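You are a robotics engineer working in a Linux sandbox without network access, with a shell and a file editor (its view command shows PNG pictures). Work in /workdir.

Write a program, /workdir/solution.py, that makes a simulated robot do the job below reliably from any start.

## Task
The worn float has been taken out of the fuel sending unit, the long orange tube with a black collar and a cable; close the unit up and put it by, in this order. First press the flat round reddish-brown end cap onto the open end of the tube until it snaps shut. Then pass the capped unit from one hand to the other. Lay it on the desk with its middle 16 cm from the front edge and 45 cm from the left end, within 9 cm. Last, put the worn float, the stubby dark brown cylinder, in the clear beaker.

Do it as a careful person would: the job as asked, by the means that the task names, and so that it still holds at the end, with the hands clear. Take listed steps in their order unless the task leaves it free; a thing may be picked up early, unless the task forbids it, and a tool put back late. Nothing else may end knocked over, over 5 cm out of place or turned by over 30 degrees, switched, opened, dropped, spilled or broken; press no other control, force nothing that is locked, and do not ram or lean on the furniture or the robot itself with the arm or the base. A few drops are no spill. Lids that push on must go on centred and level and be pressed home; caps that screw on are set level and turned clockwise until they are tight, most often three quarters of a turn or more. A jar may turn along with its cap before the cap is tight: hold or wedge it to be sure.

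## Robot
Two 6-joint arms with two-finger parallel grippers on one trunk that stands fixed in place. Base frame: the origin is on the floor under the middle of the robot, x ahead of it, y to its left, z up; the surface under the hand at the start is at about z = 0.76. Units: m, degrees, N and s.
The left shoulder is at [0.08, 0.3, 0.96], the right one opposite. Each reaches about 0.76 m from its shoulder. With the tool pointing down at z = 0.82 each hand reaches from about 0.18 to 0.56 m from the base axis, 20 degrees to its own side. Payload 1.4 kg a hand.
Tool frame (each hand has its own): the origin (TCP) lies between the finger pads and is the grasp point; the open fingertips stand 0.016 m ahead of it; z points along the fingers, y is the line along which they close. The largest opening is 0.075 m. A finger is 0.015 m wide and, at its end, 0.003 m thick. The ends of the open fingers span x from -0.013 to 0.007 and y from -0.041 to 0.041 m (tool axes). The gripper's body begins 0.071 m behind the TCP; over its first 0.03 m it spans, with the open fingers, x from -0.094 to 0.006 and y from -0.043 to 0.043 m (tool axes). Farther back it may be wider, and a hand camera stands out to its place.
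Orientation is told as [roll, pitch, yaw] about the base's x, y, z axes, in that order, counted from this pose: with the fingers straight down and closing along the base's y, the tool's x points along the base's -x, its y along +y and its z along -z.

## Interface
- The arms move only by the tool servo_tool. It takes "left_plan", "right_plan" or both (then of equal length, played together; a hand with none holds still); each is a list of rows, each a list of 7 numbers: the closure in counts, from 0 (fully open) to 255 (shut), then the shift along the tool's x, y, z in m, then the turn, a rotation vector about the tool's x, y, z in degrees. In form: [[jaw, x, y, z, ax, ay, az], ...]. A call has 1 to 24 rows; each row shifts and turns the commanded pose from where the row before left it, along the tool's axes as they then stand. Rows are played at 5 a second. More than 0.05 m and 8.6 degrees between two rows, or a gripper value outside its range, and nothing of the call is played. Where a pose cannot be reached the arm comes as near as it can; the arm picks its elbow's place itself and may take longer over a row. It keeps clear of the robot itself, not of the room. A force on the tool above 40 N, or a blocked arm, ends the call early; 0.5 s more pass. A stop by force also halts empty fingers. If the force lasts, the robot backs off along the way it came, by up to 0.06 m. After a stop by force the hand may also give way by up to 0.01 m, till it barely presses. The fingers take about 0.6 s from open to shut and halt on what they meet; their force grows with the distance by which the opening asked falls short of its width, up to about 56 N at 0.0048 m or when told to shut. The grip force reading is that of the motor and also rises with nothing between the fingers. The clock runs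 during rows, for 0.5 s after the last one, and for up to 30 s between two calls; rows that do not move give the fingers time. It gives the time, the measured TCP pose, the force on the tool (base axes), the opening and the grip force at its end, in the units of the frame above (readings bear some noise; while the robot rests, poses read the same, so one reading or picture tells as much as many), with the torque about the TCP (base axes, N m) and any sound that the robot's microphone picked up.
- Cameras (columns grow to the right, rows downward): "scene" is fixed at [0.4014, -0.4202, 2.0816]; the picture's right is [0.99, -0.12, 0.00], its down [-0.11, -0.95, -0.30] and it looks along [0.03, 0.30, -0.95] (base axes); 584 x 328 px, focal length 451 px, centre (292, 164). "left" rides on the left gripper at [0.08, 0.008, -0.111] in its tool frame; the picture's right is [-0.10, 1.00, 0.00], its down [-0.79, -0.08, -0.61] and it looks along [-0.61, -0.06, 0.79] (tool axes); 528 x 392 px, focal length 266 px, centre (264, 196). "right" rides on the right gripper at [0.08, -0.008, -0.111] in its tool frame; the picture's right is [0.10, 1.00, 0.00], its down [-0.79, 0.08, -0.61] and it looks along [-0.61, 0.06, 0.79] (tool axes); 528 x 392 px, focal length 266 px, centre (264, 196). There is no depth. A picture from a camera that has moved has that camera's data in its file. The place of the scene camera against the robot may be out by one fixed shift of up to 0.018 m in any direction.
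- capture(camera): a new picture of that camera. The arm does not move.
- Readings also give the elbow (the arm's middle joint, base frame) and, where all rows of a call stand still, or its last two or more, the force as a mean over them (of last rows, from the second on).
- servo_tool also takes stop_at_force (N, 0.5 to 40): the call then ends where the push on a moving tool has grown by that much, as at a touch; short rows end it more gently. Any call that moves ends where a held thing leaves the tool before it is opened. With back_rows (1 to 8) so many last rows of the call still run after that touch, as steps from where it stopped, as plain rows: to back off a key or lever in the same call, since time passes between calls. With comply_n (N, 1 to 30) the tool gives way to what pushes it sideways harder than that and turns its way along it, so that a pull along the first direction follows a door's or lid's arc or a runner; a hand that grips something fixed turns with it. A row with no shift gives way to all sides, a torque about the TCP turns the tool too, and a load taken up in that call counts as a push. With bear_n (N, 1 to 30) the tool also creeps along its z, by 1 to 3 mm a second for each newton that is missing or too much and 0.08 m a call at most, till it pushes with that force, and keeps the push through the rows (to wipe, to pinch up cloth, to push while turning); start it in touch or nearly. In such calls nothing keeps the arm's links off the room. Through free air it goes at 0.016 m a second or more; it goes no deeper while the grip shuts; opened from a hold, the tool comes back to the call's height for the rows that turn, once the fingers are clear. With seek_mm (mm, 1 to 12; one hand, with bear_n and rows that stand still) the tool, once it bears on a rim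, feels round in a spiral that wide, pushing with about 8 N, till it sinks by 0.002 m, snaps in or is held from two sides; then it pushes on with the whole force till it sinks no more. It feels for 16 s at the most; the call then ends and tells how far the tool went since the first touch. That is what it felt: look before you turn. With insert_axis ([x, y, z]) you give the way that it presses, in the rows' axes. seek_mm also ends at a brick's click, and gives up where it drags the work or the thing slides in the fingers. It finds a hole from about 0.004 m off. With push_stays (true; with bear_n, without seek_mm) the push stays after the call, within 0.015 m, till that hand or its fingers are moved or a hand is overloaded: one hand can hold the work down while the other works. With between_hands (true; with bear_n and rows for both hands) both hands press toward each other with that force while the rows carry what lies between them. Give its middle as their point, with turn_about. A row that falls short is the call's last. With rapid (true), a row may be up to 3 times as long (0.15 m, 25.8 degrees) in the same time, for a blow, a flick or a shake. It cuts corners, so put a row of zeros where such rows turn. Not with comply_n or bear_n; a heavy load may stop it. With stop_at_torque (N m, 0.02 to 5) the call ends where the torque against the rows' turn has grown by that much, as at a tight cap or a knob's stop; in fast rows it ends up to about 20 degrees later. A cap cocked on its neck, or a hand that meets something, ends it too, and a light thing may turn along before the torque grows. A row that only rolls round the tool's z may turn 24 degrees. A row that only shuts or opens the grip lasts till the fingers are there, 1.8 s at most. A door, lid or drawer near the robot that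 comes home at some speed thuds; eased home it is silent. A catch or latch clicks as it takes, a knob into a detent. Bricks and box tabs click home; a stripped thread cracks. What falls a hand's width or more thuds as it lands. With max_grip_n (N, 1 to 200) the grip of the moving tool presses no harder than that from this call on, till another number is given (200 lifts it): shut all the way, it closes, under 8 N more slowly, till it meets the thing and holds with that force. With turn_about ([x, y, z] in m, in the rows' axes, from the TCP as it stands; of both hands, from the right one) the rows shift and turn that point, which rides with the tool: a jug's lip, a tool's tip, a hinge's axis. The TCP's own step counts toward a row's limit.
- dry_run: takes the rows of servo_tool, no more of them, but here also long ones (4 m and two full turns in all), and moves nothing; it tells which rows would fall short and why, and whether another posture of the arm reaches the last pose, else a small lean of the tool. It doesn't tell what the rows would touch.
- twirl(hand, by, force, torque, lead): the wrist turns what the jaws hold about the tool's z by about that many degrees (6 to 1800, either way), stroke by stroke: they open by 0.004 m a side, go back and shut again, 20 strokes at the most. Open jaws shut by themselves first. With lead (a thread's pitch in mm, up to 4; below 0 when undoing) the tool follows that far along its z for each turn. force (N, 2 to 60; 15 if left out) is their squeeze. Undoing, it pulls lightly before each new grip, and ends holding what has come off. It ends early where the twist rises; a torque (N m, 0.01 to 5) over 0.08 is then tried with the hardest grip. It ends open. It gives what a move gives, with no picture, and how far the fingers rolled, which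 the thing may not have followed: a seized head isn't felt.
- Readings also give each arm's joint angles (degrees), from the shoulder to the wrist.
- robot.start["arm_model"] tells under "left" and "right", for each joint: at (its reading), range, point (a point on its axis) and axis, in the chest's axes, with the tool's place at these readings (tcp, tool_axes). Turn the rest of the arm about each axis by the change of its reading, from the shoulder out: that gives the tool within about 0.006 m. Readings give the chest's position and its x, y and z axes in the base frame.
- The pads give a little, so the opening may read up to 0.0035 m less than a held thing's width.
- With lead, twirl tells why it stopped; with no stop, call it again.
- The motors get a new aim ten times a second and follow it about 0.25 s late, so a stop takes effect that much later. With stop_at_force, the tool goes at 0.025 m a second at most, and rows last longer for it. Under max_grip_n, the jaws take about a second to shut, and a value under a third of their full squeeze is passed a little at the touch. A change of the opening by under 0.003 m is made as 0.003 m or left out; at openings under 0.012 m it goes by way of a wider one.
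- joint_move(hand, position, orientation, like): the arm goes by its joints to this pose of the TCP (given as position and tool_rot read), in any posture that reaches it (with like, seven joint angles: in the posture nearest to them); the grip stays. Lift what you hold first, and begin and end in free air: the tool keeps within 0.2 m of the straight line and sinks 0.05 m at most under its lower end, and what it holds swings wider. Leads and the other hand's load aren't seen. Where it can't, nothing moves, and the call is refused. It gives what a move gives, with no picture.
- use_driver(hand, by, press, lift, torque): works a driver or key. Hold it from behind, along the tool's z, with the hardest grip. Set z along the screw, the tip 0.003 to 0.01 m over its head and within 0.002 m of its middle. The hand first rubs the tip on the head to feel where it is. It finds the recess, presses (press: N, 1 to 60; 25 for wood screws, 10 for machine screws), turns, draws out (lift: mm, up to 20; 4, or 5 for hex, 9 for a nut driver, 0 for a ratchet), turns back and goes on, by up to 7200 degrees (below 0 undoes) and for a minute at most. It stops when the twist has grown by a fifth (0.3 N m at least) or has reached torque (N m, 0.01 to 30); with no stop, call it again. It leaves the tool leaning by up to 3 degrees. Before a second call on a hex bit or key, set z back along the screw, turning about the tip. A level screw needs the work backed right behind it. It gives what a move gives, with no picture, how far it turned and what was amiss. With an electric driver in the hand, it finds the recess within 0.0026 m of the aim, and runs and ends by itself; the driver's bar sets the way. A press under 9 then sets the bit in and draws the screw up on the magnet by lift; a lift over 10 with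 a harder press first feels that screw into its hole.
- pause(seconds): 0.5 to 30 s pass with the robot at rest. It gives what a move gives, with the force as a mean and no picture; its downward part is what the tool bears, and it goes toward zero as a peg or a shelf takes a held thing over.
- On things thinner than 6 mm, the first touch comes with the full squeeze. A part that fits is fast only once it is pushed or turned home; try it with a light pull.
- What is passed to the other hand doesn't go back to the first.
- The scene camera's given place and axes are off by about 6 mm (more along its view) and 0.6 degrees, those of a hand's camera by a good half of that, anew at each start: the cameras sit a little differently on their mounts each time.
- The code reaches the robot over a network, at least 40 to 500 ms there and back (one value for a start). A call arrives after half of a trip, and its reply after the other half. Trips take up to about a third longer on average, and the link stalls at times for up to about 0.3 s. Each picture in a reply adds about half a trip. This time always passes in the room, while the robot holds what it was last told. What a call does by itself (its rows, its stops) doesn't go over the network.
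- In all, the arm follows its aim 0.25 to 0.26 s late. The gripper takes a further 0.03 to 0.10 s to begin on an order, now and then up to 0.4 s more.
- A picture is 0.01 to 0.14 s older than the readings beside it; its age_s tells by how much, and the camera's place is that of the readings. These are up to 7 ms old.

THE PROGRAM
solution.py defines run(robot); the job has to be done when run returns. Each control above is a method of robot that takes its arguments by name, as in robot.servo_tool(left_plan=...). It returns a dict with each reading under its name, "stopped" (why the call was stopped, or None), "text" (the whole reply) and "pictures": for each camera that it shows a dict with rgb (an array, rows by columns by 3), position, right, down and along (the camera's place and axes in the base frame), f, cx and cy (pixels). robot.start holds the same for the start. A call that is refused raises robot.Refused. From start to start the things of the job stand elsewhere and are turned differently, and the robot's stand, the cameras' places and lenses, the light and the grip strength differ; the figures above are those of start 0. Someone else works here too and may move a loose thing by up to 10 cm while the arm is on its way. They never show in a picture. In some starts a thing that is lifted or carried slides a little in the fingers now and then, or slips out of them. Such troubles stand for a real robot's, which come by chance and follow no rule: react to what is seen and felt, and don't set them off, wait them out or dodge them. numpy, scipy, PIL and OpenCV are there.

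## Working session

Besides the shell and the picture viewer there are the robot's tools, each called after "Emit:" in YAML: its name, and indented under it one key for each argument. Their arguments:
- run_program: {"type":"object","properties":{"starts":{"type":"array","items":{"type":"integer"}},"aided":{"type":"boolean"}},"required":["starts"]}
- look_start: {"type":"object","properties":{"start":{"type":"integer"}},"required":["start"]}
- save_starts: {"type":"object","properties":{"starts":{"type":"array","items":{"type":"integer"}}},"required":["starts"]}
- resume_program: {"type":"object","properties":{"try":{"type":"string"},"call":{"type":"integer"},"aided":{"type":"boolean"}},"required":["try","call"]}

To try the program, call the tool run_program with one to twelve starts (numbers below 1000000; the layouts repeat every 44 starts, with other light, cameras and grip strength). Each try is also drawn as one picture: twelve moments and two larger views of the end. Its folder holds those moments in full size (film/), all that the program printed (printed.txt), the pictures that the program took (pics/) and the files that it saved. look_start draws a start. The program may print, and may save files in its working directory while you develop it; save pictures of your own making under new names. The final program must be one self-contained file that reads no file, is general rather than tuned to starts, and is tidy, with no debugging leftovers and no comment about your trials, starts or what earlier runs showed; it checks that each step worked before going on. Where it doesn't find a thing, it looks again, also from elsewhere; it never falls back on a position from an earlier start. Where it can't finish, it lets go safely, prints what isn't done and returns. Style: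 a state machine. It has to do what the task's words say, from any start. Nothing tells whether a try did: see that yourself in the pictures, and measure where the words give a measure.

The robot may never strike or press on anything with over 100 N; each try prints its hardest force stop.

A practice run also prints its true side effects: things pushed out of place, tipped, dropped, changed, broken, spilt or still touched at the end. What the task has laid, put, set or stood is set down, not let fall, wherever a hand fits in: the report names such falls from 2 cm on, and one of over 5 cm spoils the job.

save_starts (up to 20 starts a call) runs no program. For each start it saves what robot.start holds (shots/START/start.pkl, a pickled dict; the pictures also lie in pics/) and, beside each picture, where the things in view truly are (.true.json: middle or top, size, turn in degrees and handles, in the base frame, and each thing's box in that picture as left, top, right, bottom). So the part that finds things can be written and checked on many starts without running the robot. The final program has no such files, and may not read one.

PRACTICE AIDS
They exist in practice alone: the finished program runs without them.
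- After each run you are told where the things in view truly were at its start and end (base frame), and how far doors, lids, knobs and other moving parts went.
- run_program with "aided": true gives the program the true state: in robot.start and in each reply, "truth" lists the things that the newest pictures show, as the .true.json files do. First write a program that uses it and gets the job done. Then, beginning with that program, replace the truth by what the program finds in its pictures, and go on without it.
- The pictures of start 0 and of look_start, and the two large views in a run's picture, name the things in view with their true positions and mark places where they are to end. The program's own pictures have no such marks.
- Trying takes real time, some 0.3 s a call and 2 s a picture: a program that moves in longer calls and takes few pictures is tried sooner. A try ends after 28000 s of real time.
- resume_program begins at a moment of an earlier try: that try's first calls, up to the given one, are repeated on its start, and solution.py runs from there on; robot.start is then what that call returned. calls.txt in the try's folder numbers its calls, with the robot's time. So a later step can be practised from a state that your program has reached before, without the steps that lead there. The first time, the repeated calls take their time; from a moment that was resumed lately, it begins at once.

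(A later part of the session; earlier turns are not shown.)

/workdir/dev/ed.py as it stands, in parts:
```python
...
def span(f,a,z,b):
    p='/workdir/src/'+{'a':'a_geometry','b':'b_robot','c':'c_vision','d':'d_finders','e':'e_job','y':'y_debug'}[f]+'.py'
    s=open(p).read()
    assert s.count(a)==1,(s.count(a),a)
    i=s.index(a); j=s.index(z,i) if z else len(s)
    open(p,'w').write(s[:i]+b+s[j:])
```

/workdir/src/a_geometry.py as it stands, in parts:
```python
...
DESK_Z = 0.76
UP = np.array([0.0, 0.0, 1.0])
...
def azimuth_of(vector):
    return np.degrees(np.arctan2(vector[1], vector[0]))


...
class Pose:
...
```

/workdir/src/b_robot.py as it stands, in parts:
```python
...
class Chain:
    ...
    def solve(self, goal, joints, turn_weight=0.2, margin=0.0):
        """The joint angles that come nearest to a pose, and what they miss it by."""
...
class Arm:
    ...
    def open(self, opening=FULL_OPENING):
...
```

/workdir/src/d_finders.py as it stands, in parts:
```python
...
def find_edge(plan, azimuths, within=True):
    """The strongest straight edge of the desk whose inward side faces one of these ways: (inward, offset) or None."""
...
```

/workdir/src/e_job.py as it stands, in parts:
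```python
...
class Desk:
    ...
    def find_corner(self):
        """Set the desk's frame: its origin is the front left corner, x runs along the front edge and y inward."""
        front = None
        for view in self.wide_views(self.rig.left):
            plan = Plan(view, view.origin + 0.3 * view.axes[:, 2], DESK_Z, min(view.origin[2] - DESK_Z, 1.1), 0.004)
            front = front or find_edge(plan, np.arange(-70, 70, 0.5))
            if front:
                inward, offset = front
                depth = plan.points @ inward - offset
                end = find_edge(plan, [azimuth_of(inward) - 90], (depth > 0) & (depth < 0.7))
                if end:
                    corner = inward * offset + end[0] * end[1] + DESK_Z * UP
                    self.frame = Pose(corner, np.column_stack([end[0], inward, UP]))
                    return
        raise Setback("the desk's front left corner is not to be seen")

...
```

```bash
cd /workdir && cat src/a_geometry.py src/b_robot.py
```

```text
"""Cap the fuel sending unit, pass it to the other hand, lay it by, and put the worn float in the beaker."""

import collections
import contextlib
import itertools

import cv2
import numpy as np
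from scipy import ndimage
from scipy.spatial.transform import Rotation

DESK_Z = 0.76
UP = np.array([0.0, 0.0, 1.0])
FINGERS_DOWN = np.diag([-1.0, 1.0, -1.0])
FULL_OPENING = 0.075
FINGERTIP_Z = 0.0143

GOAL_FROM_FRONT, GOAL_FROM_LEFT, GOAL_RADIUS = 0.16, 0.45, 0.09

UNIT_LENGTH = 0.383
TUBE_LENGTH = 0.274
TUBE_RADIUS = 0.0223
BORE_RADIUS = 0.0185
COLLAR_RADIUS = 0.0345
# Along the tube, counted from the collar: the unit's centre of mass and its middle.
BALANCE, MIDDLE = 0.059, TUBE_LENGTH - UNIT_LENGTH / 2


# ---------------------------------------------------------------- geometry

def unit(vector):
    vector = np.asarray(vector, float)
    return vector / (np.linalg.norm(vector, axis=-1, keepdims=True) + 1e-12)


def turn(vector):
    """Rotation matrix of a rotation vector."""
    return cv2.Rodrigues(np.asarray(vector, float))[0]


def turn_of(matrix):
    return Rotation.from_matrix(matrix).as_rotvec()


def turn_between(a, b):
    normal = np.cross(a, b)
    return turn(unit(normal) * np.arctan2(np.linalg.norm(normal), a @ b))


def heading(azimuth, elevation=0.0):
    a, e = np.radians([azimuth, elevation])
    return np.array([np.cos(a) * np.cos(e), np.sin(a) * np.cos(e), np.sin(e)])


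def azimuth_of(vector):
    return np.degrees(np.arctan2(vector[1], vector[0]))


def across(vector, axis):
    """The part of a vector that is square to an axis."""
    return vector - axis * (vector @ axis)


def basis(axis):
    """Two directions square to an axis, and the axis, as rows."""
    first = unit(np.cross(axis, np.eye(3)[np.argmin(np.abs(axis))]))
    return np.array([first, np.cross(axis, first), axis])


def circle(middle, radius, axis=UP, count=16):
    angles = np.linspace(0, 2 * np.pi, count, endpoint=False)
    return np.asarray(middle)[..., None, :] + radius * np.c_[np.cos(angles), np.sin(angles)] @ basis(axis)[:2]


def tool_axes(forward, lean, roll=0.0):
    """Fingers down across the line `forward`, their tips leaning along it, the hand rolled to its left."""
    down = unit(across(-UP, forward))
    square = np.column_stack([-forward, np.cross(forward, down), down])
    return turn(-forward * np.radians(roll)) @ square @ turn([0, -np.radians(lean), 0])


class Pose:
    def __init__(self, position, axes):
        self.position, self.axes = np.array(position, float), axes

    @classmethod
    def placing(cls, local, point, axes):
        """The pose with these axes that brings a point of the tool to a point of the room."""
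        return cls(point - axes @ local, axes)

    def to_room(self, local):
        return self.position + np.asarray(local) @ self.axes.T

    def to_tool(self, points):
        return (points - self.position) @ self.axes

    def shifted(self, shift):
        return Pose(self.position + shift, self.axes)

    def toward(self, other, share):
        return Pose(self.position + share * (other.position - self.position),
                    self.axes @ turn(share * turn_of(self.axes.T @ other.axes)))

    def step_to(self, other):
        """Shift (m) and turn (degrees) to another pose, in this pose's axes."""
        return self.to_tool(other.position), np.degrees(turn_of(self.axes.T @ other.axes))

    def steps_to(self, other, pace):
        shift, angle = self.step_to(other)
        return int(np.ceil(max(np.linalg.norm(shift) / 0.035, np.linalg.norm(angle) / 7, 1e-3) / pace))

    def backed_off(self, gap):
        return self.shifted(-gap * self.axes[:, 2])


def finger_points(opening, side):
    """Corners of one finger's cross-sections from its tip to its root, in tool axes."""
    return np.array([(x, side * (opening / 2 + y), FINGERTIP_Z - rise)
                     for rise in np.linspace(0, 0.08, 9)
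                     for x in np.linspace(0.006, -0.006 - 0.9 * rise - max(rise - 0.06, 0), 5)
                     for y in (0, 0.003 + 0.27 * rise)])


def hand_points(opening):
    """Points on the fingers, rail, motor and camera of a hand, in tool axes."""
    rail = itertools.product(np.linspace(-0.094, 0.006, 6), np.linspace(-0.043, 0.043, 5), [-0.066])
    motor = itertools.product((-0.074, -0.044, -0.014), (-0.03, 0, 0.03), (-0.1, -0.14, -0.18))
    camera = itertools.product((0.03, 0.066, 0.1), (-0.02, 0.02), (-0.098, -0.13))
    return np.vstack([finger_points(opening, 1), finger_points(opening, -1), *rail, *motor, *camera])


# ---------------------------------------------------------------- the robot

class Chain:
    """Kinematics of one arm's six moving joints."""

    USED = [0, 1, 3, 4, 5, 6]

    def __init__(self, start, side):
        model = start["arm_model"][side]
        chest = Pose(start["chest position"], np.array(start["chest axes"]).T)
        self.rest = np.radians(model["at"])[self.USED]
        self.low, self.high = np.radians(model["range"])[self.USED].T
        self.pivots = chest.to_room(np.array(model["point"])[self.USED])
        self.hinges = unit(np.array(model["axis"])[self.USED] @ chest.axes.T)
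        self.tool = Pose(chest.to_room(model["tcp"]), turn(turn_of(chest.axes @ np.array(model["tool_axes"]).T)))

    def forward(self, joints):
        """The tool's pose and the Jacobian."""
        axes, shift, pivots, hinges = np.eye(3), np.zeros(3), [], []
        for pivot, hinge, angle in zip(self.pivots, self.hinges, joints - self.rest):
            pivots.append(axes @ pivot + shift)
            hinges.append(axes @ hinge)
            axes = axes @ turn(hinge * angle)
            shift = pivots[-1] - axes @ pivot
        pose = Pose(axes @ self.tool.position + shift, axes @ self.tool.axes)
        return pose, np.vstack([np.cross(hinges, pose.position - pivots).T, np.transpose(hinges)])

    def solve(self, goal, joints, turn_weight=0.2, margin=0.0):
        """The joint angles that come nearest to a pose, and what they miss it by."""
        weights = np.repeat([1, turn_weight], 3)
        for _ in range(40):
            pose, jacobian = self.forward(joints)
            miss = weights * np.r_[goal.position - pose.position, turn_of(goal.axes @ pose.axes.T)]
            if np.linalg.norm(miss) < 1e-5:
                break
            jacobian = jacobian * weights[:, None]
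            pull = jacobian.T @ miss
            jacobian[:, np.where(pull > 0, joints >= self.high - margin, joints <= self.low + margin)] = 0
            step = np.linalg.solve(jacobian.T @ jacobian + 1e-5 * np.eye(6), jacobian.T @ miss)
            if np.abs(step).max() < 1e-5:
                break
            joints = np.clip(joints + step * min(1, 0.4 / np.abs(step).max()), self.low + margin, self.high - margin)
        return joints, np.linalg.norm(miss)


class Arm:
    """One arm. Its joints are springs with friction, so it keeps three poses apart: `aim`, where the tool is meant
    to be; `sent`, the command, which lies beyond that by what a load or a push bends; and `pose`, where it is."""

    STIFFNESS = np.array([80.0, 80.0, 80.0, 10.0, 10.0, 10.0])
    FRICTION = np.radians([0.15, 0.55, 0.35, 0.25, 0.3, 0.3])
    MARGIN = np.radians([5, 5, 28, 4, 30, 4])
    EASY = np.radians([0, 30, 90, 30, 90, 0])

    def __init__(self, rig, side):
        self.rig, self.side = rig, side
        self.chain = Chain(rig.reading, side)
        self.shoulder = self.chain.pivots[0] * [1, 1, 0]
        self.sign = np.sign(self.shoulder[1])
        self.aim = self.sent = self.pose
        self.jaw = 0
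        self.mount_error = np.zeros(3)
        self.load, self.held = None, Sighting(np.zeros(3), UP)
        self.push, self.weight = np.zeros(3), 0.0

    @property
    def pose(self):
        angles = self.rig.reading[self.side + "_tool_rot"]
        axes = Rotation.from_euler("xyz", angles, degrees=True).as_matrix() @ FINGERS_DOWN
        return Pose(self.rig.reading[self.side + "_position"], axes)

    @property
    def opening(self):
        return self.rig.reading[self.side + "_grip_width"]

    @property
    def force(self):
        return np.array(self.rig.reading[self.side + "_contact_force"])

    def joints_at(self, pose):
        return self.chain.solve(pose, np.radians(self.rig.reading[self.side + "_joint angles"])[Chain.USED])[0]

    def reaches(self, *poses):
        return all(self.chain.solve(pose, self.EASY, margin=self.MARGIN)[1] < 1e-3 for pose in poses)

    def outward(self, point):
        return azimuth_of(point - self.shoulder)

    def command_for(self, joints):
        pose, jacobian = self.chain.forward(joints)
        wrench = np.r_[self.push + self.weight * UP, np.cross(pose.axes @ self.held.at(BALANCE), self.weight * UP)]
        bent = joints + jacobian.T @ wrench / self.STIFFNESS
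        return self.chain.forward(np.clip(bent, self.chain.low + 0.03, self.chain.high - 0.03))[0]

    def rows_to(self, goal, pace=1.0):
        """Rows along the straight way to a pose, bent where needed to stay within reach."""
        start, count, rows = self.aim, self.aim.steps_to(goal, pace), []
        for share in np.arange(1, count + 1) / count:
            joints = self.chain.solve(start.toward(goal, share), self.EASY, 0.1, 0.7 * self.MARGIN)[0]
            self.aim, stage = self.chain.forward(joints)[0], self.command_for(joints)
            for left in range(self.sent.steps_to(stage, 1.2 * pace), 0, -1):
                before, self.sent = self.sent, self.sent.toward(stage, 1 / left)
                rows.append([self.jaw, *np.concatenate(before.step_to(self.sent)).tolist()])
        return rows

    def move(self, *goals, pace=1.0, rest=0):
        self.rig.move({self: goals}, pace, rest)

    def swing_to(self, goal):
        """Move by the joints. This also sets the robot's commanded pose anew, which a move cut short leaves unknown."""
        joints = self.chain.solve(goal, self.EASY)[0]
        command = self.command_for(joints)
        angles = Rotation.from_matrix(command.axes @ FINGERS_DOWN).as_euler("xyz", degrees=True)
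        reply = self.rig.call("joint_move", hand=self.side, position=command.position.tolist(),
                              orientation=angles.tolist(), like=np.insert(np.degrees(joints), 2, 0).tolist())
        self.aim, self.sent = (self.pose, self.pose) if reply["stopped"] else (goal, command)

    def settle(self, goal, tolerance=0.002, tries=4, pace=1.0):
        """Go to a pose and make up for friction and sag, joint by joint."""
        wanted = self.joints_at(goal)
        sag = np.zeros(6)
        for attempt in range(tries):
            miss = wanted - self.joints_at(self.pose)
            if attempt:
                sag += np.clip(0.5 * miss, -0.02, 0.02)
            lead = self.FRICTION * np.clip(miss / np.radians(0.15), -1, 1)
            self.move(self.chain.forward(wanted + sag + lead)[0], pace=pace)
            if np.linalg.norm(self.pose.position - goal.position) < tolerance:
                break

    def trim(self, position, axis, tolerance=0.0005, tries=3):
        """Bring the tool onto the line through a position, with the wrist alone: its joints move the finest."""
        wrist = [3, 4]
        for _ in range(tries):
            miss = across(position - self.pose.position, axis)
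            if np.linalg.norm(miss) < tolerance:
                break
            joints, aimed = self.joints_at(self.pose), self.joints_at(self.aim)
            levers = (np.eye(3) - np.outer(axis, axis)) @ self.chain.forward(joints)[1][:3, wrist]
            step = np.linalg.lstsq(levers, miss, rcond=None)[0]
            slack = np.sign(step) * np.clip((joints - aimed)[wrist] * np.sign(step), 0, self.FRICTION[wrist])
            aimed[wrist] += np.clip(step, -0.03, 0.03) + slack
            self.move(self.chain.forward(aimed)[0])

    def open(self, opening=FULL_OPENING):
        self.jaw = int(round(255 * (1 - min(opening / FULL_OPENING, 1))))
        self.load, self.weight = None, 0.0
        for _ in range(4):
            self.rig.play({self: []}, 1)
            if self.opening > min(opening, FULL_OPENING) - 0.003:
                return
        raise Setback(f"the {self.side} hand does not open")

    def grip(self, thing, seen, *squeezes):
        """Close the fingers on a thing, with each of these forces in turn."""
        self.jaw = 255
        for squeeze in squeezes:
            self.rig.play({self: []}, 1, max_grip_n=squeeze)
        self.load, self.held = thing, seen.in_tool(self.pose)
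        self.check_load()

    def holds(self, thing):
        return self.load is thing is not None and -0.007 < self.opening - 2 * thing.radius < 0.004

    def check_load(self):
        if not self.holds(self.load):
            raise Setback(f"the {self.side} hand does not hold what it should")

    def calibrate(self):
        shift, support = measure_mount(self.rig.look(self.side), self.pose, self.opening)
        note('mount', shift * 1e3, support)  #D
        if support > 0.5:
            self.mount_error = shift

    def look(self):
        view = self.rig.look(self.side)
        view.origin -= self.pose.axes @ self.mount_error
        view.hide_hand(self.pose, self.opening)
        return view

    def masked(self, view):
        """The view with what the hand's load hides marked as unseen."""
        if self.load:
            view.hide(self.load.shape.corners(self.held.in_room(self.pose)))
        return view


class Rig:
    """Both arms, the newest readings and what the microphone has heard."""

    def __init__(self, robot):
        self.robot = robot
        self.reading = dict(robot.start)
        self.heard = ""
        self.left, self.right = Arm(self, "left"), Arm(self, "right")

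    def call(self, control, **arguments):
        try:
            reply = getattr(self.robot, control)(**arguments)
        except self.robot.Refused as refusal:
            note('REFUSED', control, refusal)  #D
            return {"stopped": f"refused: {refusal}", "text": ""}
        self.reading.update(reply)
        self.heard += "".join(line for line in reply["text"].splitlines() if line.startswith("heard"))
        return reply

    def play(self, plans, rest=0, **options):
        """Play rows for one arm or both. Tells whether all of them were played."""
        length = max(map(len, plans.values())) + rest
        plans = {arm: rows + [[arm.jaw, 0, 0, 0, 0, 0, 0]] * (length - len(rows)) for arm, rows in plans.items()}
        for first in range(0, length, 24):
            part = {arm.side + "_plan": rows[first:first + 24] for arm, rows in plans.items()}
            reply = self.call("servo_tool", **part, **options)
            if reply["stopped"] or "out of reach" in reply["text"]:
                for arm in plans:
                    arm.push, arm.weight = np.zeros(3), arm.weight * arm.holds(UNIT)
                    arm.swing_to(arm.pose)
                if reply["stopped"]:
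                    raise Setback(f"a move was stopped ({reply['stopped']})")
                return False
        return True

    def bear(self, loads, count):
        """Change, over so many rows, the push that each of these arms gives and the weight that it carries."""
        plans = {arm: [] for arm in loads}
        for (arm, (push, weight)), left in itertools.product(loads.items(), range(count, 0, -1)):
            arm.push, arm.weight = arm.push + (push - arm.push) / left, arm.weight + (weight - arm.weight) / left
            plans[arm] += arm.rows_to(arm.aim)
        self.play(plans, 1)

    def ease(self, weights):
        """Let these arms stay where they are, pushing on nothing and carrying these weights."""
        for arm in weights:
            arm.aim = arm.pose
        self.bear({arm: (0, weight) for arm, weight in weights.items()}, 6)

    def move(self, ways, pace=1.0, rest=0):
        """Move one arm or both through their lists of poses."""
        for _ in range(3):
            if self.play({arm: [row for goal in goals for row in arm.rows_to(goal, pace)]
                          for arm, goals in ways.items()}, rest):
                return
        raise Setback("a pose was out of reach")

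    def look(self, camera="scene"):
        return View(self.call("capture", camera=camera)["pictures"][camera])


class Setback(Exception):
    """A step did not work."""

    def __init__(self, reason, next_state=None):
        super().__init__(reason)
        self.reason, self.next_state = reason, next_state


class OutOfReach(Setback):
    """No pose of the arm suits a step."""
```

```bash
cd /workdir && cat src/c_vision.py; cat dev/lib.py dev/ed.py dev/sum.py build.sh src/y_debug.py
```

```text
# ---------------------------------------------------------------- pictures

RANDOM = np.random.default_rng(0)


class Sighting(collections.namedtuple("Sighting", "face axis support", defaults=[1.0])):
    """A round thing: the middle of an end face, the axis into its body, and how well a picture bears that out."""

    def in_tool(self, pose):
        return Sighting(pose.to_tool(self.face), self.axis @ pose.axes, self.support)

    def in_room(self, pose):
        return Sighting(pose.to_room(self.face), pose.axes @ self.axis, self.support)

    def at(self, depth):
        return self.face + np.multiply.outer(depth, self.axis)


def sample(image, pixels):
    """Bilinear samples of an image at pixels of any array shape."""
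    flat = pixels.reshape(-1, 2).astype(np.float32) - 0.5
    count = len(flat)
    flat = np.concatenate([flat, np.zeros((-count % 1024, 2), np.float32)]).reshape(-1, 1024, 2)
    values = cv2.remap(image, flat, None, cv2.INTER_LINEAR, borderMode=cv2.BORDER_REPLICATE)
    return values.reshape((-1,) + image.shape[2:])[:count].reshape(pixels.shape[:-1] + image.shape[2:])


def wood_tone(tone):
    """The tone of the desk's wood in a picture; some cameras make its colour much stronger than others."""
    wood = np.array([4.3, 0.47, 0.55])
    for _ in range(4):
        woody = (np.abs(tone[..., 1:] - np.maximum(wood[1:], [0.46, 0.54])) < [0.17, 0.25]).all(-1)
        wood = np.median(tone[woody], 0) if woody.any() else wood
    return wood


class View:
    """A picture with its camera. `clear` is 1 where nothing known stands in the way."""

    def __init__(self, picture):
        self.rgb = np.asarray(picture["rgb"], np.float32)
        self.origin = np.array(picture["position"], float)
        self.axes = np.column_stack([picture["right"], picture["down"], picture["along"]])
        self.focal = float(picture["f"])
        self.centre = np.array([picture["cx"], picture["cy"]], float)
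        self.clear = np.zeros(self.rgb.shape[:2], np.float32)
        self.clear[3:-3, 3:-3] = 1
        red, green, blue = np.log(cv2.GaussianBlur(self.rgb, (0, 0), 0.7) + 8).transpose(2, 0, 1)
        self.tone = np.dstack([(red + green + blue) / 3, red - green, green - blue])
        self.wood = wood_tone(self.tone[::2, ::2])
        self.tensors = {}

    def project(self, points):
        local = (points - self.origin) @ self.axes
        return self.centre + self.focal * local[..., :2] / np.maximum(local[..., 2:], 1e-3)

    def tone_at(self, points):
        """Log brightness, redness and yellowness where points of the room show, over those of the desk's wood."""
        return sample(self.tone, self.project(points)) - self.wood

    def sees(self, points):
        return sample(self.clear, self.project(points)) > 0.99

    def hide(self, points, margin=2):
        """Mark what lies behind the convex body with these corners as not seen."""
        hull = cv2.convexHull(np.clip(self.project(points), -2000, 2000).astype(np.int32))
        cv2.fillConvexPoly(self.clear, hull, 0)
        cv2.polylines(self.clear, [hull], True, 0, 2 * margin)
        self.tensors = {}

    def hide_hand(self, pose, opening):
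        for side in (1, -1):
            self.hide(pose.to_room(finger_points(opening, side)), 1)
        self.hide(pose.to_room(list(itertools.product((-0.094, 0.006), (-0.06, 0.06), (-0.06, -0.1)))))

    def curve(self, points, tangents):
        """Pixels and their normals for points on a curve in the room."""
        pixels = self.project(points)
        along = unit(self.project(points + 1e-4 * tangents) - pixels)
        return pixels, along[..., ::-1] * [1, -1]

    def edge_score(self, curves, blur=1.0):
        """How well curves lie on edges of their own direction, from 0 to 1."""
        if blur not in self.tensors:
            smooth = cv2.GaussianBlur(self.tone * np.float32([1, 2, 1.5]), (0, 0), blur)
            gx, gy = (cv2.Sobel(smooth, -1, *order, scale=np.hypot(blur, 1) / 8) for order in ((1, 0), (0, 1)))
            self.tensors[blur] = np.dstack([(gx * gx).sum(2), (gx * gy).sum(2), (gy * gy).sum(2), self.clear])
        pixels, normals = self.curve(*curves)
        xx, xy, yy, clear = np.moveaxis(sample(self.tensors[blur], pixels), -1, 0)
        nx, ny = normals[..., 0], normals[..., 1]
        square = np.maximum(xx * nx * nx + 2 * xy * nx * ny + yy * ny * ny, 0)
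        edge = np.maximum(np.sqrt(square) - np.sqrt(np.maximum(xx + yy - square, 0)), 0)
        return (clear * edge / (edge + 0.06) + 0.15 * (1 - clear)).mean(-1)

    def line_score(self, curves, blur=1.0):
        """How well curves lie on thin dark lines, from 0 to 1."""
        pixels, normals = self.curve(*curves)
        before, on, after = (sample(self.tone, pixels + way * normals)[..., 0] for way in (-2.5 * blur, 0, 2.5 * blur))
        dip = np.maximum(np.minimum(before, after) - on, 0) * sample(self.clear, pixels)
        return (dip / (dip + 0.06)).mean(-1)


def search(score, spread, count):
    """The parameters, within about `spread` of zero, that maximise score(parameters, blur)."""
    spread = np.asarray(spread, float)

    def merit(trials, blur):
        flat = trials.reshape(-1, len(spread))
        values = np.concatenate([score(flat[i:i + 300] * spread, blur) for i in range(0, len(flat), 300)])
        return values.reshape(trials.shape[:-1]) - 0.003 * (trials ** 2).sum(-1)

    seeds = RANDOM.normal(size=(count, len(spread)))
    seeds[0] = 0
    values = merit(seeds, 1.5)
    for stage, share in enumerate((1, 0.7, 0.5, 0.35, 0.25, 0.15, 0.1, 0.06, 0.03, 0.03)):
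        keep = int(share * count / 120) + 1
        moves = RANDOM.normal(size=(keep, (count // 10 + 40) // keep, len(spread)))
        moves *= 0.3 * 0.85 ** stage * np.exp(RANDOM.uniform(-1.8, 0.8, moves.shape))
        moves[:, 0] = 0
        trials = seeds[np.argsort(-values)[:keep], None] + moves
        values = merit(trials, 1.5 if stage < 3 else 1.0)
        seeds, values = trials[np.arange(keep), values.argmax(1)], values.max(1)
    return seeds[values.argmax()] * spread


def refine(view, curves_of, guess, spread):
    """Pull a model onto the nearest edges. Gives its parameters and the share of its outline that lies on one."""
    params, spread = np.array(guess, float), np.asarray(spread, float)
    offsets = np.arange(-4, 4.01, 0.25)
    nudges = np.diag(spread * 1e-3)
    for reach in (2.0, 1.5, 1.2, 1.0):
        pixels, normals = view.curve(*curves_of(params))
        sideways = normals[:, None, None, ::-1] * [1, -1] * np.array([-1.0, 0, 1])[:, None]
        profile = sample(view.rgb, pixels[:, None, None] + offsets[:, None, None] * normals[:, None, None] + sideways)
        slope = ndimage.gaussian_filter1d(profile.mean(2), 2.6, axis=1, order=1, mode="nearest") * 4
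        slope = np.linalg.norm(slope - 0.5 * slope.mean(-1, keepdims=True), axis=-1)
        before, here, after = slope[:, :-2], slope[:, 1:-1], slope[:, 2:]
        merit = here * (here >= before) * (here > after) * np.exp(-0.5 * (offsets[1:-1] / reach) ** 2)
        pick = (np.arange(len(pixels)), merit.argmax(1))
        gap = offsets[1:-1][pick[1]] + 0.125 * np.clip(
            (after - before)[pick] / np.maximum((2 * here - before - after)[pick], 1e-6), -1, 1)
        clear = sample(view.clear, pixels) > 0.99
        trust = clear * (merit[pick] > 0) * here[pick] ** 2 / (here[pick] ** 2 + 3.0 ** 2)
        jacobian = ((view.project(curves_of(params + nudges)[0]) - pixels) * normals).sum(-1).T * 1e3
        step = np.zeros(len(params))
        for _ in range(5):
            miss = gap - jacobian @ step
            weight = trust / (1 + (miss / (0.6 * reach)) ** 2) ** 2
            step = np.linalg.solve(jacobian.T * weight @ jacobian + 0.5 * np.eye(len(params)),
                                   jacobian.T @ (weight * gap) - 0.5 * params / spread)
        params += step * spread
    return params, ((np.abs(miss) < 0.8) & (trust > 0.25)).sum() / max(clear.sum(), 0.3 * len(clear))


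class Cylinder:
    """Outline of a cylinder. Each of its `rings` is (radius, depth, number of points, share that shows)."""

    def __init__(self, radius, length, rings, side_points, flare=0.0, far_end=True):
        self.radius, self.length, self.flare = radius, length, flare
        self.rings, self.side_points, self.far_end = rings, side_points, far_end

    def outline(self, eye, face, axis):
        """Points and tangents of the edges that show from `eye`."""
        face, axis = face[..., None, :], axis[..., None, :]
        depth = ((eye - face) * axis).sum(-1, keepdims=True)
        offset = eye - face - axis * depth
        distance = np.linalg.norm(offset, axis=-1, keepdims=True) + 1e-9
        near = offset / distance
        side = np.cross(axis, near)
        limb = np.arccos(np.clip((self.radius + self.flare * depth) / distance, -0.999, 0.999))
        parts = []

        def arc(middle, radius, angles):
            cos, sin = np.cos(angles), np.sin(angles)
            parts.append((middle + radius * (cos * near + sin * side), cos * side - sin * near))

        for radius, sunk, count, share in self.rings:
            arc(face + sunk * axis, radius, share * np.linspace(-np.pi, np.pi, count, endpoint=False)[:, None])
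        steps = (np.arange(self.side_points)[:, None] + 0.5) / self.side_points * self.length
        for sign in (1, -1):
            outward = np.cos(limb) * near + sign * np.sin(limb) * side
            line = face + self.radius * outward + steps * (axis + self.flare * outward)
            parts.append((line, np.broadcast_to(axis + self.flare * outward, line.shape)))
        if self.far_end:
            arc(face + self.length * axis, self.radius + self.flare * self.length,
                limb * np.linspace(-0.97, 0.97, 30)[:, None])
        return tuple(np.concatenate(part, -2) for part in zip(*parts))

    def fit(self, view, guess, shift, depth, lean, tries=3, pivot=0.0):
        """Find it within about `shift` across the view and `depth` along it of a guess, and leaning from that by
        about `lean` degrees round the point that lies `pivot` behind its face."""
        face, axis, _ = guess
        ways = basis(unit(guess.at(pivot) - view.origin))
        spread = np.r_[shift, shift, depth, np.radians([lean, lean])]

        def placed(params):
            leaning = unit(axis + params[..., 3:] @ basis(axis)[:2])
            return guess.at(pivot) + params[..., :3] @ ways - pivot * leaning, leaning

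        def curves_of(params):
            return self.outline(view.origin, *placed(params))

        def score(params, blur):
            return view.edge_score(curves_of(params), blur) + self.colour_score(view, *placed(params))

        def shown(params):
            return view.sees(curves_of(params)[0]).mean() + 1e-6

        best = Sighting(face, axis, 0.0)
        for _ in range(tries):
            params, support = refine(view, curves_of, search(score, spread, 6000), spread)
            support *= min(shown(params) / shown(0 * params) / 0.85, 1)
            best = max(best, Sighting(*placed(params), support), key=lambda found: found.support)
            if best.support > 0.8:
                break
        return best

    def colour_score(self, view, face, axis):
        return 0

    def corners(self, sighting):
        return np.vstack([circle(sighting.at(depth), self.radius + self.flare * depth, sighting.axis)
                          for depth in (0, self.length)])


def measure_mount(view, pose, opening):
    """By how much a hand's camera is off its given place, told from where it sees the fingertips."""
    edges = (((0.006, 0.0028, -0.001), (0.006, 0.0078, -0.026), 16), ((0.006, 0.0008, 0), (0.006, 0.0016, 0), 3),
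             ((0.005, 0, 0), (-0.006, 0, 0), 6), ((-0.006, 0, 0), (-0.03, 0, -0.027), 14))
    points, tangents = [], []
    for side, (first, last, count) in itertools.product((1, -1), edges):
        line = pose.to_room((np.linspace(first, last, count) + [0, opening / 2, FINGERTIP_Z]) * [1, side, 1])
        points += list(line)
        tangents += [unit(line[-1] - line[0])] * count

    def curves_of(shift):
        return np.array(points) + shift[..., None, :] @ pose.axes.T, np.array(tangents)

    spread = [0.003] * 3
    shift = search(lambda trials, blur: view.edge_score(curves_of(trials), blur), spread, 2000)
    return refine(view, curves_of, shift, spread)


import os
for _f in ('a_geometry','b_robot','c_vision','d_finders'):
    if os.path.exists(f'/workdir/src/{_f}.py'): exec(compile(open(f'/workdir/src/{_f}.py').read(),_f,'exec'))
exec(open('/workdir/dev/common.py').read())
np.set_printoptions(precision=3,suppress=True,linewidth=200)
def truth(o):
    t=o.get('truth') or []; t=t['things'] if isinstance(t,dict) else t
    return {x['name']:x for x in t}
def pose_of(o,side):
    return Pose(o[side+'_position'],Rotation.from_euler('xyz',o[side+'_tool_rot'],degrees=True).as_matrix()@FINGERS_DOWN)
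def shot(s):
    o=pickle.load(open(f'/workdir/shots/{s}/start.pkl','rb')); T={}
    for f in glob.glob(f'/workdir/shots/{s}/pics/*.true.json')+glob.glob(f'/workdir/shots/{s}/*.true.json'): T.update(truth({'truth':json.load(open(f))}))
    return o,T
def views(path):
    L=pickle.load(open(glob.glob(f'/workdir/runs/{path}/log.pkl')[0],'rb')); last={}; T={}
    for i,(n,k,o,t) in enumerate(L):
        last.update(o); T.update(truth(o))
        if n=='capture':
            c=k['camera']; v=View(o['pictures'][c]); v.tag=t; v.cam=c; v.T=dict(T); v.call=i; v.reading=dict(last); v.picture=o['pictures'][c]
            if c!='scene': v.pose=pose_of(last,c); v.opening=last[c+'_grip_width']; v.hide_hand(v.pose,v.opening)
            yield v
def mounts(path):
    o=pickle.load(open(glob.glob(f'/workdir/runs/{path}/log.pkl')[0],'rb'))[0][2]
    return {c:measure_mount(View(o['pictures'][c]),pose_of(o,c),o[c+'_grip_width'])[0] for c in('left','right')}
def cviews(path):
    m=mounts(path)
    for v in views(path):
        if v.cam!='scene': v.origin-=v.pose.axes@m[v.cam]
        yield v
def fits(path,name):
    F=pickle.load(open(glob.glob(f'/workdir/runs/{path}/fits.pkl')[0],'rb')); V={v.call:v for v in cviews(path)}
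    for f in F:
        if f[1]==name and f[0] in V:
            v=V[f[0]]; v.clear=f[6].astype(np.float32); v.tensors={}
            yield v,Sighting(*f[3]),Sighting(*f[4]),f[5]
def pic(run,name):
    base=f'/workdir/runs/{run}/pics/{name}'; j=json.load(open(base+'.json'))
    j['rgb']=cv2.imread(base+'.png')[...,::-1]; v=View(j)
    return v
def sub(f,a,b):
    p='/workdir/src/'+{'a':'a_geometry','b':'b_robot','c':'c_vision','d':'d_finders','e':'e_job','y':'y_debug'}[f]+'.py'
    s=open(p).read()
    assert s.count(a)==1,(s.count(a),a)
    open(p,'w').write(s.replace(a,b))
def span(f,a,z,b):
    p='/workdir/src/'+{'a':'a_geometry','b':'b_robot','c':'c_vision','d':'d_finders','e':'e_job','y':'y_debug'}[f]+'.py'
    s=open(p).read()
    assert s.count(a)==1,(s.count(a),a)
    i=s.index(a); j=s.index(z,i) if z else len(s)
    open(p,'w').write(s[:i]+b+s[j:])
import sys,glob,re
for d in sorted(glob.glob(f'/workdir/runs/{sys.argv[1]}_*'),key=lambda d:int(d.split('start')[1])):
    N=open(d+'/notes.txt').read().splitlines(); out=[]
    for i,l in enumerate(N):
        if 'SETBACK' in l or 'REFUSED' in l or ('TEXT' in l and 'heard: snap' not in l): out.append(l[:150])
        if 'push' in l and 'snap' in l: out.append('snap@'+l.split()[2])
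        if ' close ' in l:
            m=re.search(r'(\d\.\d\d)> \[(.*)\]',l)
            if not m: out.append(l)
            else:
                v=[float(x) for x in m[2].split()]
                if sum(x*x for x in v)**.5>30 or float(m[1])<(0.6 if 'beaker' in l else 0.72): out.append(' '.join(l.split()[:3])+f' {m[1]} {[round(x) for x in v]}')
        if ' mouth ' in l and float(re.search(r'(\d\.\d\d)> ',l)[1])<0.75: out.append(l.split()[0]+'mouth'+re.search(r'(\d\.\d\d)> ',l)[1])
        if ' laid ' in l: out.append(l.split(' ',1)[1])
    print(d.split('/')[-1],'; '.join(out)[:600])
#!/bin/bash
cd /workdir
if [ "$1" = final ]; then cat src/[a-e]_*.py | grep -v '#D$' > solution.py; else cat src/[a-e]_*.py src/y_debug.py > solution.py; fi
python3 -c "import ast;ast.parse(open('solution.py').read())"


import pickle
np.set_printoptions(precision=4,suppress=True,linewidth=200)
LOG=[]; NOTES=[]; TAG=['']; RIG=[]
def fmt(x):
    if isinstance(x,Sighting): return f'<{(x.face*1e3).round(1)} {x.axis.round(3)} {x.support:.2f}>'
    return str(x.round(3) if isinstance(x,np.ndarray) and np.abs(x).max()<1.3 else x.round(1) if isinstance(x,np.ndarray) else round(x,4) if isinstance(x,float) else x)
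def note(*a): NOTES.append(' '.join((f'[{len(LOG)-1}] '+' '.join(map(fmt,a))).split()))
def truth(o):
    t=o.get('truth') or []; t=t['things'] if isinstance(t,dict) else t
    return {x['name']:x for x in t}
class Spy:
    def __init__(s,r): s.r=r; s.start=r.start; s.Refused=r.Refused; LOG.append(('start',{},r.start,''))
    def __getattr__(s,n):
        def f(**k):
            o=getattr(s.r,n)(**k); LOG.append((n,k,o,TAG[0]))
            x=[l for l in o['text'].splitlines() if not l.startswith(('left_','right_','chest','clock','left joints','right joints','taken','stops so far'))]
            if x: note('TEXT',x)
            return o
        return f
_run=run
def run(robot):
    try: _run(Spy(robot))
    finally: pickle.dump(LOG,open('log.pkl','wb')); pickle.dump(FITS,open('fits.pkl','wb')); open('notes.txt','w').write('\n'.join(NOTES)+'\n')
FITS=[]
_fit=Cylinder.fit
def _spy_fit(self,view,guess,*a,**k):
    f=_fit(self,view,guess,*a,**k)
    name='CAP' if self is CAP.shape else 'FLOAT' if self is FLOAT.shape else 'MOUTH' if self is MOUTH else 'TUBE'
    FITS.append((len(LOG)-1,name,view.project(self.outline(view.origin,f.face,f.axis)[0]),tuple(f),tuple(guess),a,view.clear.astype(bool)))
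    return f
Cylinder.fit=_spy_fit

def mouth_note(self,found):
    arm=self.right; cap = arm.held.in_room(arm.pose); F = np.array([unit(np.cross(arm.pose.axes[:, 1], cap.axis)), arm.pose.axes[:, 1], cap.axis])
    note('mouth', found, 'moved', (F @ (found.face - self.mouth.face) * 1e3).round(1), 'off', (F @ (found.face - cap.at(CAP.shape.length)) * 1e3).round(1), np.degrees(F @ found.axis)[:2].round(1))
```

```bash
cd /workdir && python3 - <<'E'
exec(open('dev/ed.py').read())
span('e',"                inward, offset = front\n","                    return\n","""                inward, offset = front
                depth, along = plan.points @ inward - offset, np.cross(inward, UP)
                end = find_edge(plan, azimuth_of(along) + np.arange(-8, 8.1, 0.5), (depth > 0) & (depth < 0.7))
                if end:
                    corner = np.linalg.solve([inward, end[0], UP], [offset, end[1], DESK_Z])
                    self.frame = Pose(corner, np.column_stack([along, inward, UP]))
""")
E
grep -n "def find_corner" -A 18 src/e_job.py; ls runs | tail -30; ls runs/053_start244 runs/053_start244/pics | head -40; cat dev/common.py; ls shots | wc -l; cat shots/100/pics/*scene*.true.json | head -60
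```

```text
99:    def find_corner(self):
100-        """Set the desk's frame: its origin is the front left corner, x runs along the front edge and y inward."""
101-        front = None
102-        for view in self.wide_views(self.rig.left):
103-            plan = Plan(view, view.origin + 0.3 * view.axes[:, 2], DESK_Z, min(view.origin[2] - DESK_Z, 1.1), 0.004)
104-            front = front or find_edge(plan, np.arange(-70, 70, 0.5))
105-            if front:
106-                inward, offset = front
107-                depth, along = plan.points @ inward - offset, np.cross(inward, UP)
108-                end = find_edge(plan, azimuth_of(along) + np.arange(-8, 8.1, 0.5), (depth > 0) & (depth < 0.7))
109-                if end:
110-                    corner = np.linalg.solve([inward, end[0], UP], [offset, end[1], DESK_Z])
111-                    self.frame = Pose(corner, np.column_stack([along, inward, UP]))
112-                    return
113-        raise Setback("the desk's front left corner is not to be seen")
114-
115-    def guesses(self, view, thing):
116-        """Where on the near part of the desk a view seems to show a thing, the likeliest place first."""
117-        return [guess for guess in thing.guesses(view, self.frame.to_room([0.55, 0.0, 0]), 0.5)
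048_start227
048_start228
048_start229
049_start220
049_start230
049_start231
049_start232
049_start233
049_start234
049_start235
049_start236
049_start237
049_start238
049_start239
049_start240
050_start21
051_start21
052_start21
053_start241
053_start242
053_start243
053_start244
053_start245
053_start246
053_start247
053_start248
053_start249
053_start250
053_start251
053_start252
runs/053_start244:
calls.txt
film
film.png
pics
printed.txt
solution.py

runs/053_start244/pics:
000_left.json
000_left.png
000_right.json
000_right.png
000_scene.json
000_scene.png
001_left.json
001_left.png
002_right.json
002_right.png
005_scene.json
005_scene.png
007_left.json
007_left.png
009_left.json
009_left.png
012_left.json
012_left.png
014_left.json
014_left.png
016_left.json
016_left.png
019_left.json
019_left.png
021_left.json
021_left.png
023_left.json
023_left.png
032_left.json
032_left.png
033_right.json
import pickle,time,glob,json
np.set_printoptions(precision=1,suppress=True,linewidth=200)
def caps(run,cam=None):
    L=pickle.load(open(glob.glob(f'/workdir/runs/{run:03d}_*/log.pkl')[0],'rb')); last={}; out=[]
    for n,k,o in L:
        last.update(o)
        if n=='capture' and cam in(None,k['camera']): out.append((o['pictures'][k['camera']],dict(last)))
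    return out
def draw(v,curves,box=(180,0,350,220),k=3,gamma=0.6):
    im=cv2.resize(((v.rgb[box[1]:box[3],box[0]:box[2],::-1]/255)**gamma*255).astype(np.uint8),None,fx=k,fy=k,interpolation=cv2.INTER_CUBIC)
    for P,col in zip(curves,[(0,255,0),(255,255,0),(255,0,255),(0,255,255),(255,255,255)]*9):
        for p in (v.project(np.array(P).reshape(-1,3))-box[:2])*k:
            if np.abs(p).max()<1e5: cv2.circle(im,(int(p[0]),int(p[1])),1,col,-1)
    return im
def sheet(tiles,cols,name='m'):
    h=max(t.shape[0] for t in tiles);w=max(t.shape[1] for t in tiles)
    W=np.zeros((h*((len(tiles)+cols-1)//cols),w*cols,3),np.uint8)
    for i,t in enumerate(tiles): W[i//cols*h:i//cols*h+t.shape[0],i%cols*w:i%cols*w+t.shape[1]]=t
    cv2.imwrite(f'/workdir/v/{name}.png',W)
120
{"time_s": 0.0, "things": [{"name": "fuel sending unit", "centre": [0.478, 0.24, 0.794], "size": [0.077, 0.069, 0.383], "yaw": -160.0, "tilt": 93, "foot_top_z": [0.744, 0.844], "box": [145, 69, 268, 206]}, {"name": "desk front", "top": [0.455, -0.266, 0.76], "size": [1.5, 0.24], "yaw": -91.0}, {"name": "old sender float", "centre": [0.448, -0.113, 0.775], "size": [0.032, 0.032, 0.03], "yaw": -164.0, "tilt": 0, "foot_top_z": [0.76, 0.79], "box": [329, 221, 345, 238]}, {"name": "lab beaker", "centre": [0.566, -0.158, 0.807], "size": [0.075, 0.071, 0.095], "yaw": -85.0, "tilt": 0, "foot_top_z": [0.76, 0.855], "box": [366, 169, 407, 212]}, {"name": "sender connector", "centre": [0.38, 0.202, 0.767], "size": [0.022, 0.015, 0.07], "yaw": 66.0, "tilt": 90, "foot_top_z": [0.76, 0.775], "box": [184, 173, 213, 192]}, {"name": "connector latch", "centre": [0.362, 0.193, 0.767], "handles": [[0.351, 0.193, 0.767]], "moves": "turns", "axis": [0.0, 0.0, 1.0], "pivot": [0.374, 0.191, 0.767], "now": -0.0, "shut_open": [0.0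, 14.0]}, {"name": "sender cable", "centre": [0.537, 0.156, 0.782], "corners": [[0.584, 0.103, 0.764], [0.607, 0.234, 0.838], [0.409, 0.189, 0.764], [0.409, 0.189, 0.764]], "top_z": 0.839, "box": [212, 82, 288, 175]}, {"name": "fuse holder cap", "centre": [0.697, -0.243, 0.821], "size": [0.017, 0.017, 0.02], "yaw": -91.0, "tilt": 0, "foot_top_z": [0.811, 0.831], "box": [444, 155, 455, 166]}, {"name": "sender end cap", "centre": [0.459, -0.016, 0.765], "size": [0.045, 0.045, 0.01], "yaw": -91.0, "tilt": 0, "foot_top_z": [0.76, 0.77], "box": [291, 193, 312, 213]}, {"name": "tester switch", "centre": [0.698, -0.202, 0.814], "moves": "turns", "axis": [-1.0, 0.02, 0.0], "pivot": [0.698, -0.202, 0.812], "now": -10.0, "shut_open": [-10.0, 10.0], "box": [427, 147, 437, 156]}, {"name": "fuse dish", "centre": [0.713, -0.336, 0.77], "size": [0.1, 0.098, 0.019], "yaw": -91.0, "tilt": 0, "foot_top_z": [0.76, 0.779], "box": [462, 161, 507, 203]}, {"name": "smoked five amp fuse", "centre": [0.713, -0.359, 0.767], "size": [0.006, 0.006, 0.032], "yaw": -91.0, "tilt": 90, "foot_top_z": [0.763, 0.771], "box": [487, 183, 496, 196]}, {"name": "fuel gauge tester", "centre": [0.727, -0.192, 0.795], "size": [0.15, 0.106, 0.07], "yaw": -91.0, "tilt": 0, "foot_top_z": [0.76, 0.83], "box": [388, 114, 468, 182]}, {"name": "test probe", "centre": [0.623, -0.008, 0.768], "size": [0.017, 0.017, 0.121], "yaw": 107.0, "tilt": 87, "foot_top_z": [0.756, 0.779], "box": [314, 127, 357, 157]}, {"name": "test probe", "centre": [0.649, -0.017, 0.768], "size": [0.017, 0.017, 0.121], "yaw": 102.0, "tilt": 87, "foot_top_z": [0.756, 0.779], "box": [324, 120, 365, 151]}, {"name": "tester battery", "centre": [0.77, -0.147, 0.796], "size": [0.026, 0.017, 0.046], "yaw": -91.0, "tilt": 0, "foot_top_z": [0.774, 0.819],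 "box": [416, 108, 431, 122]}]}
```

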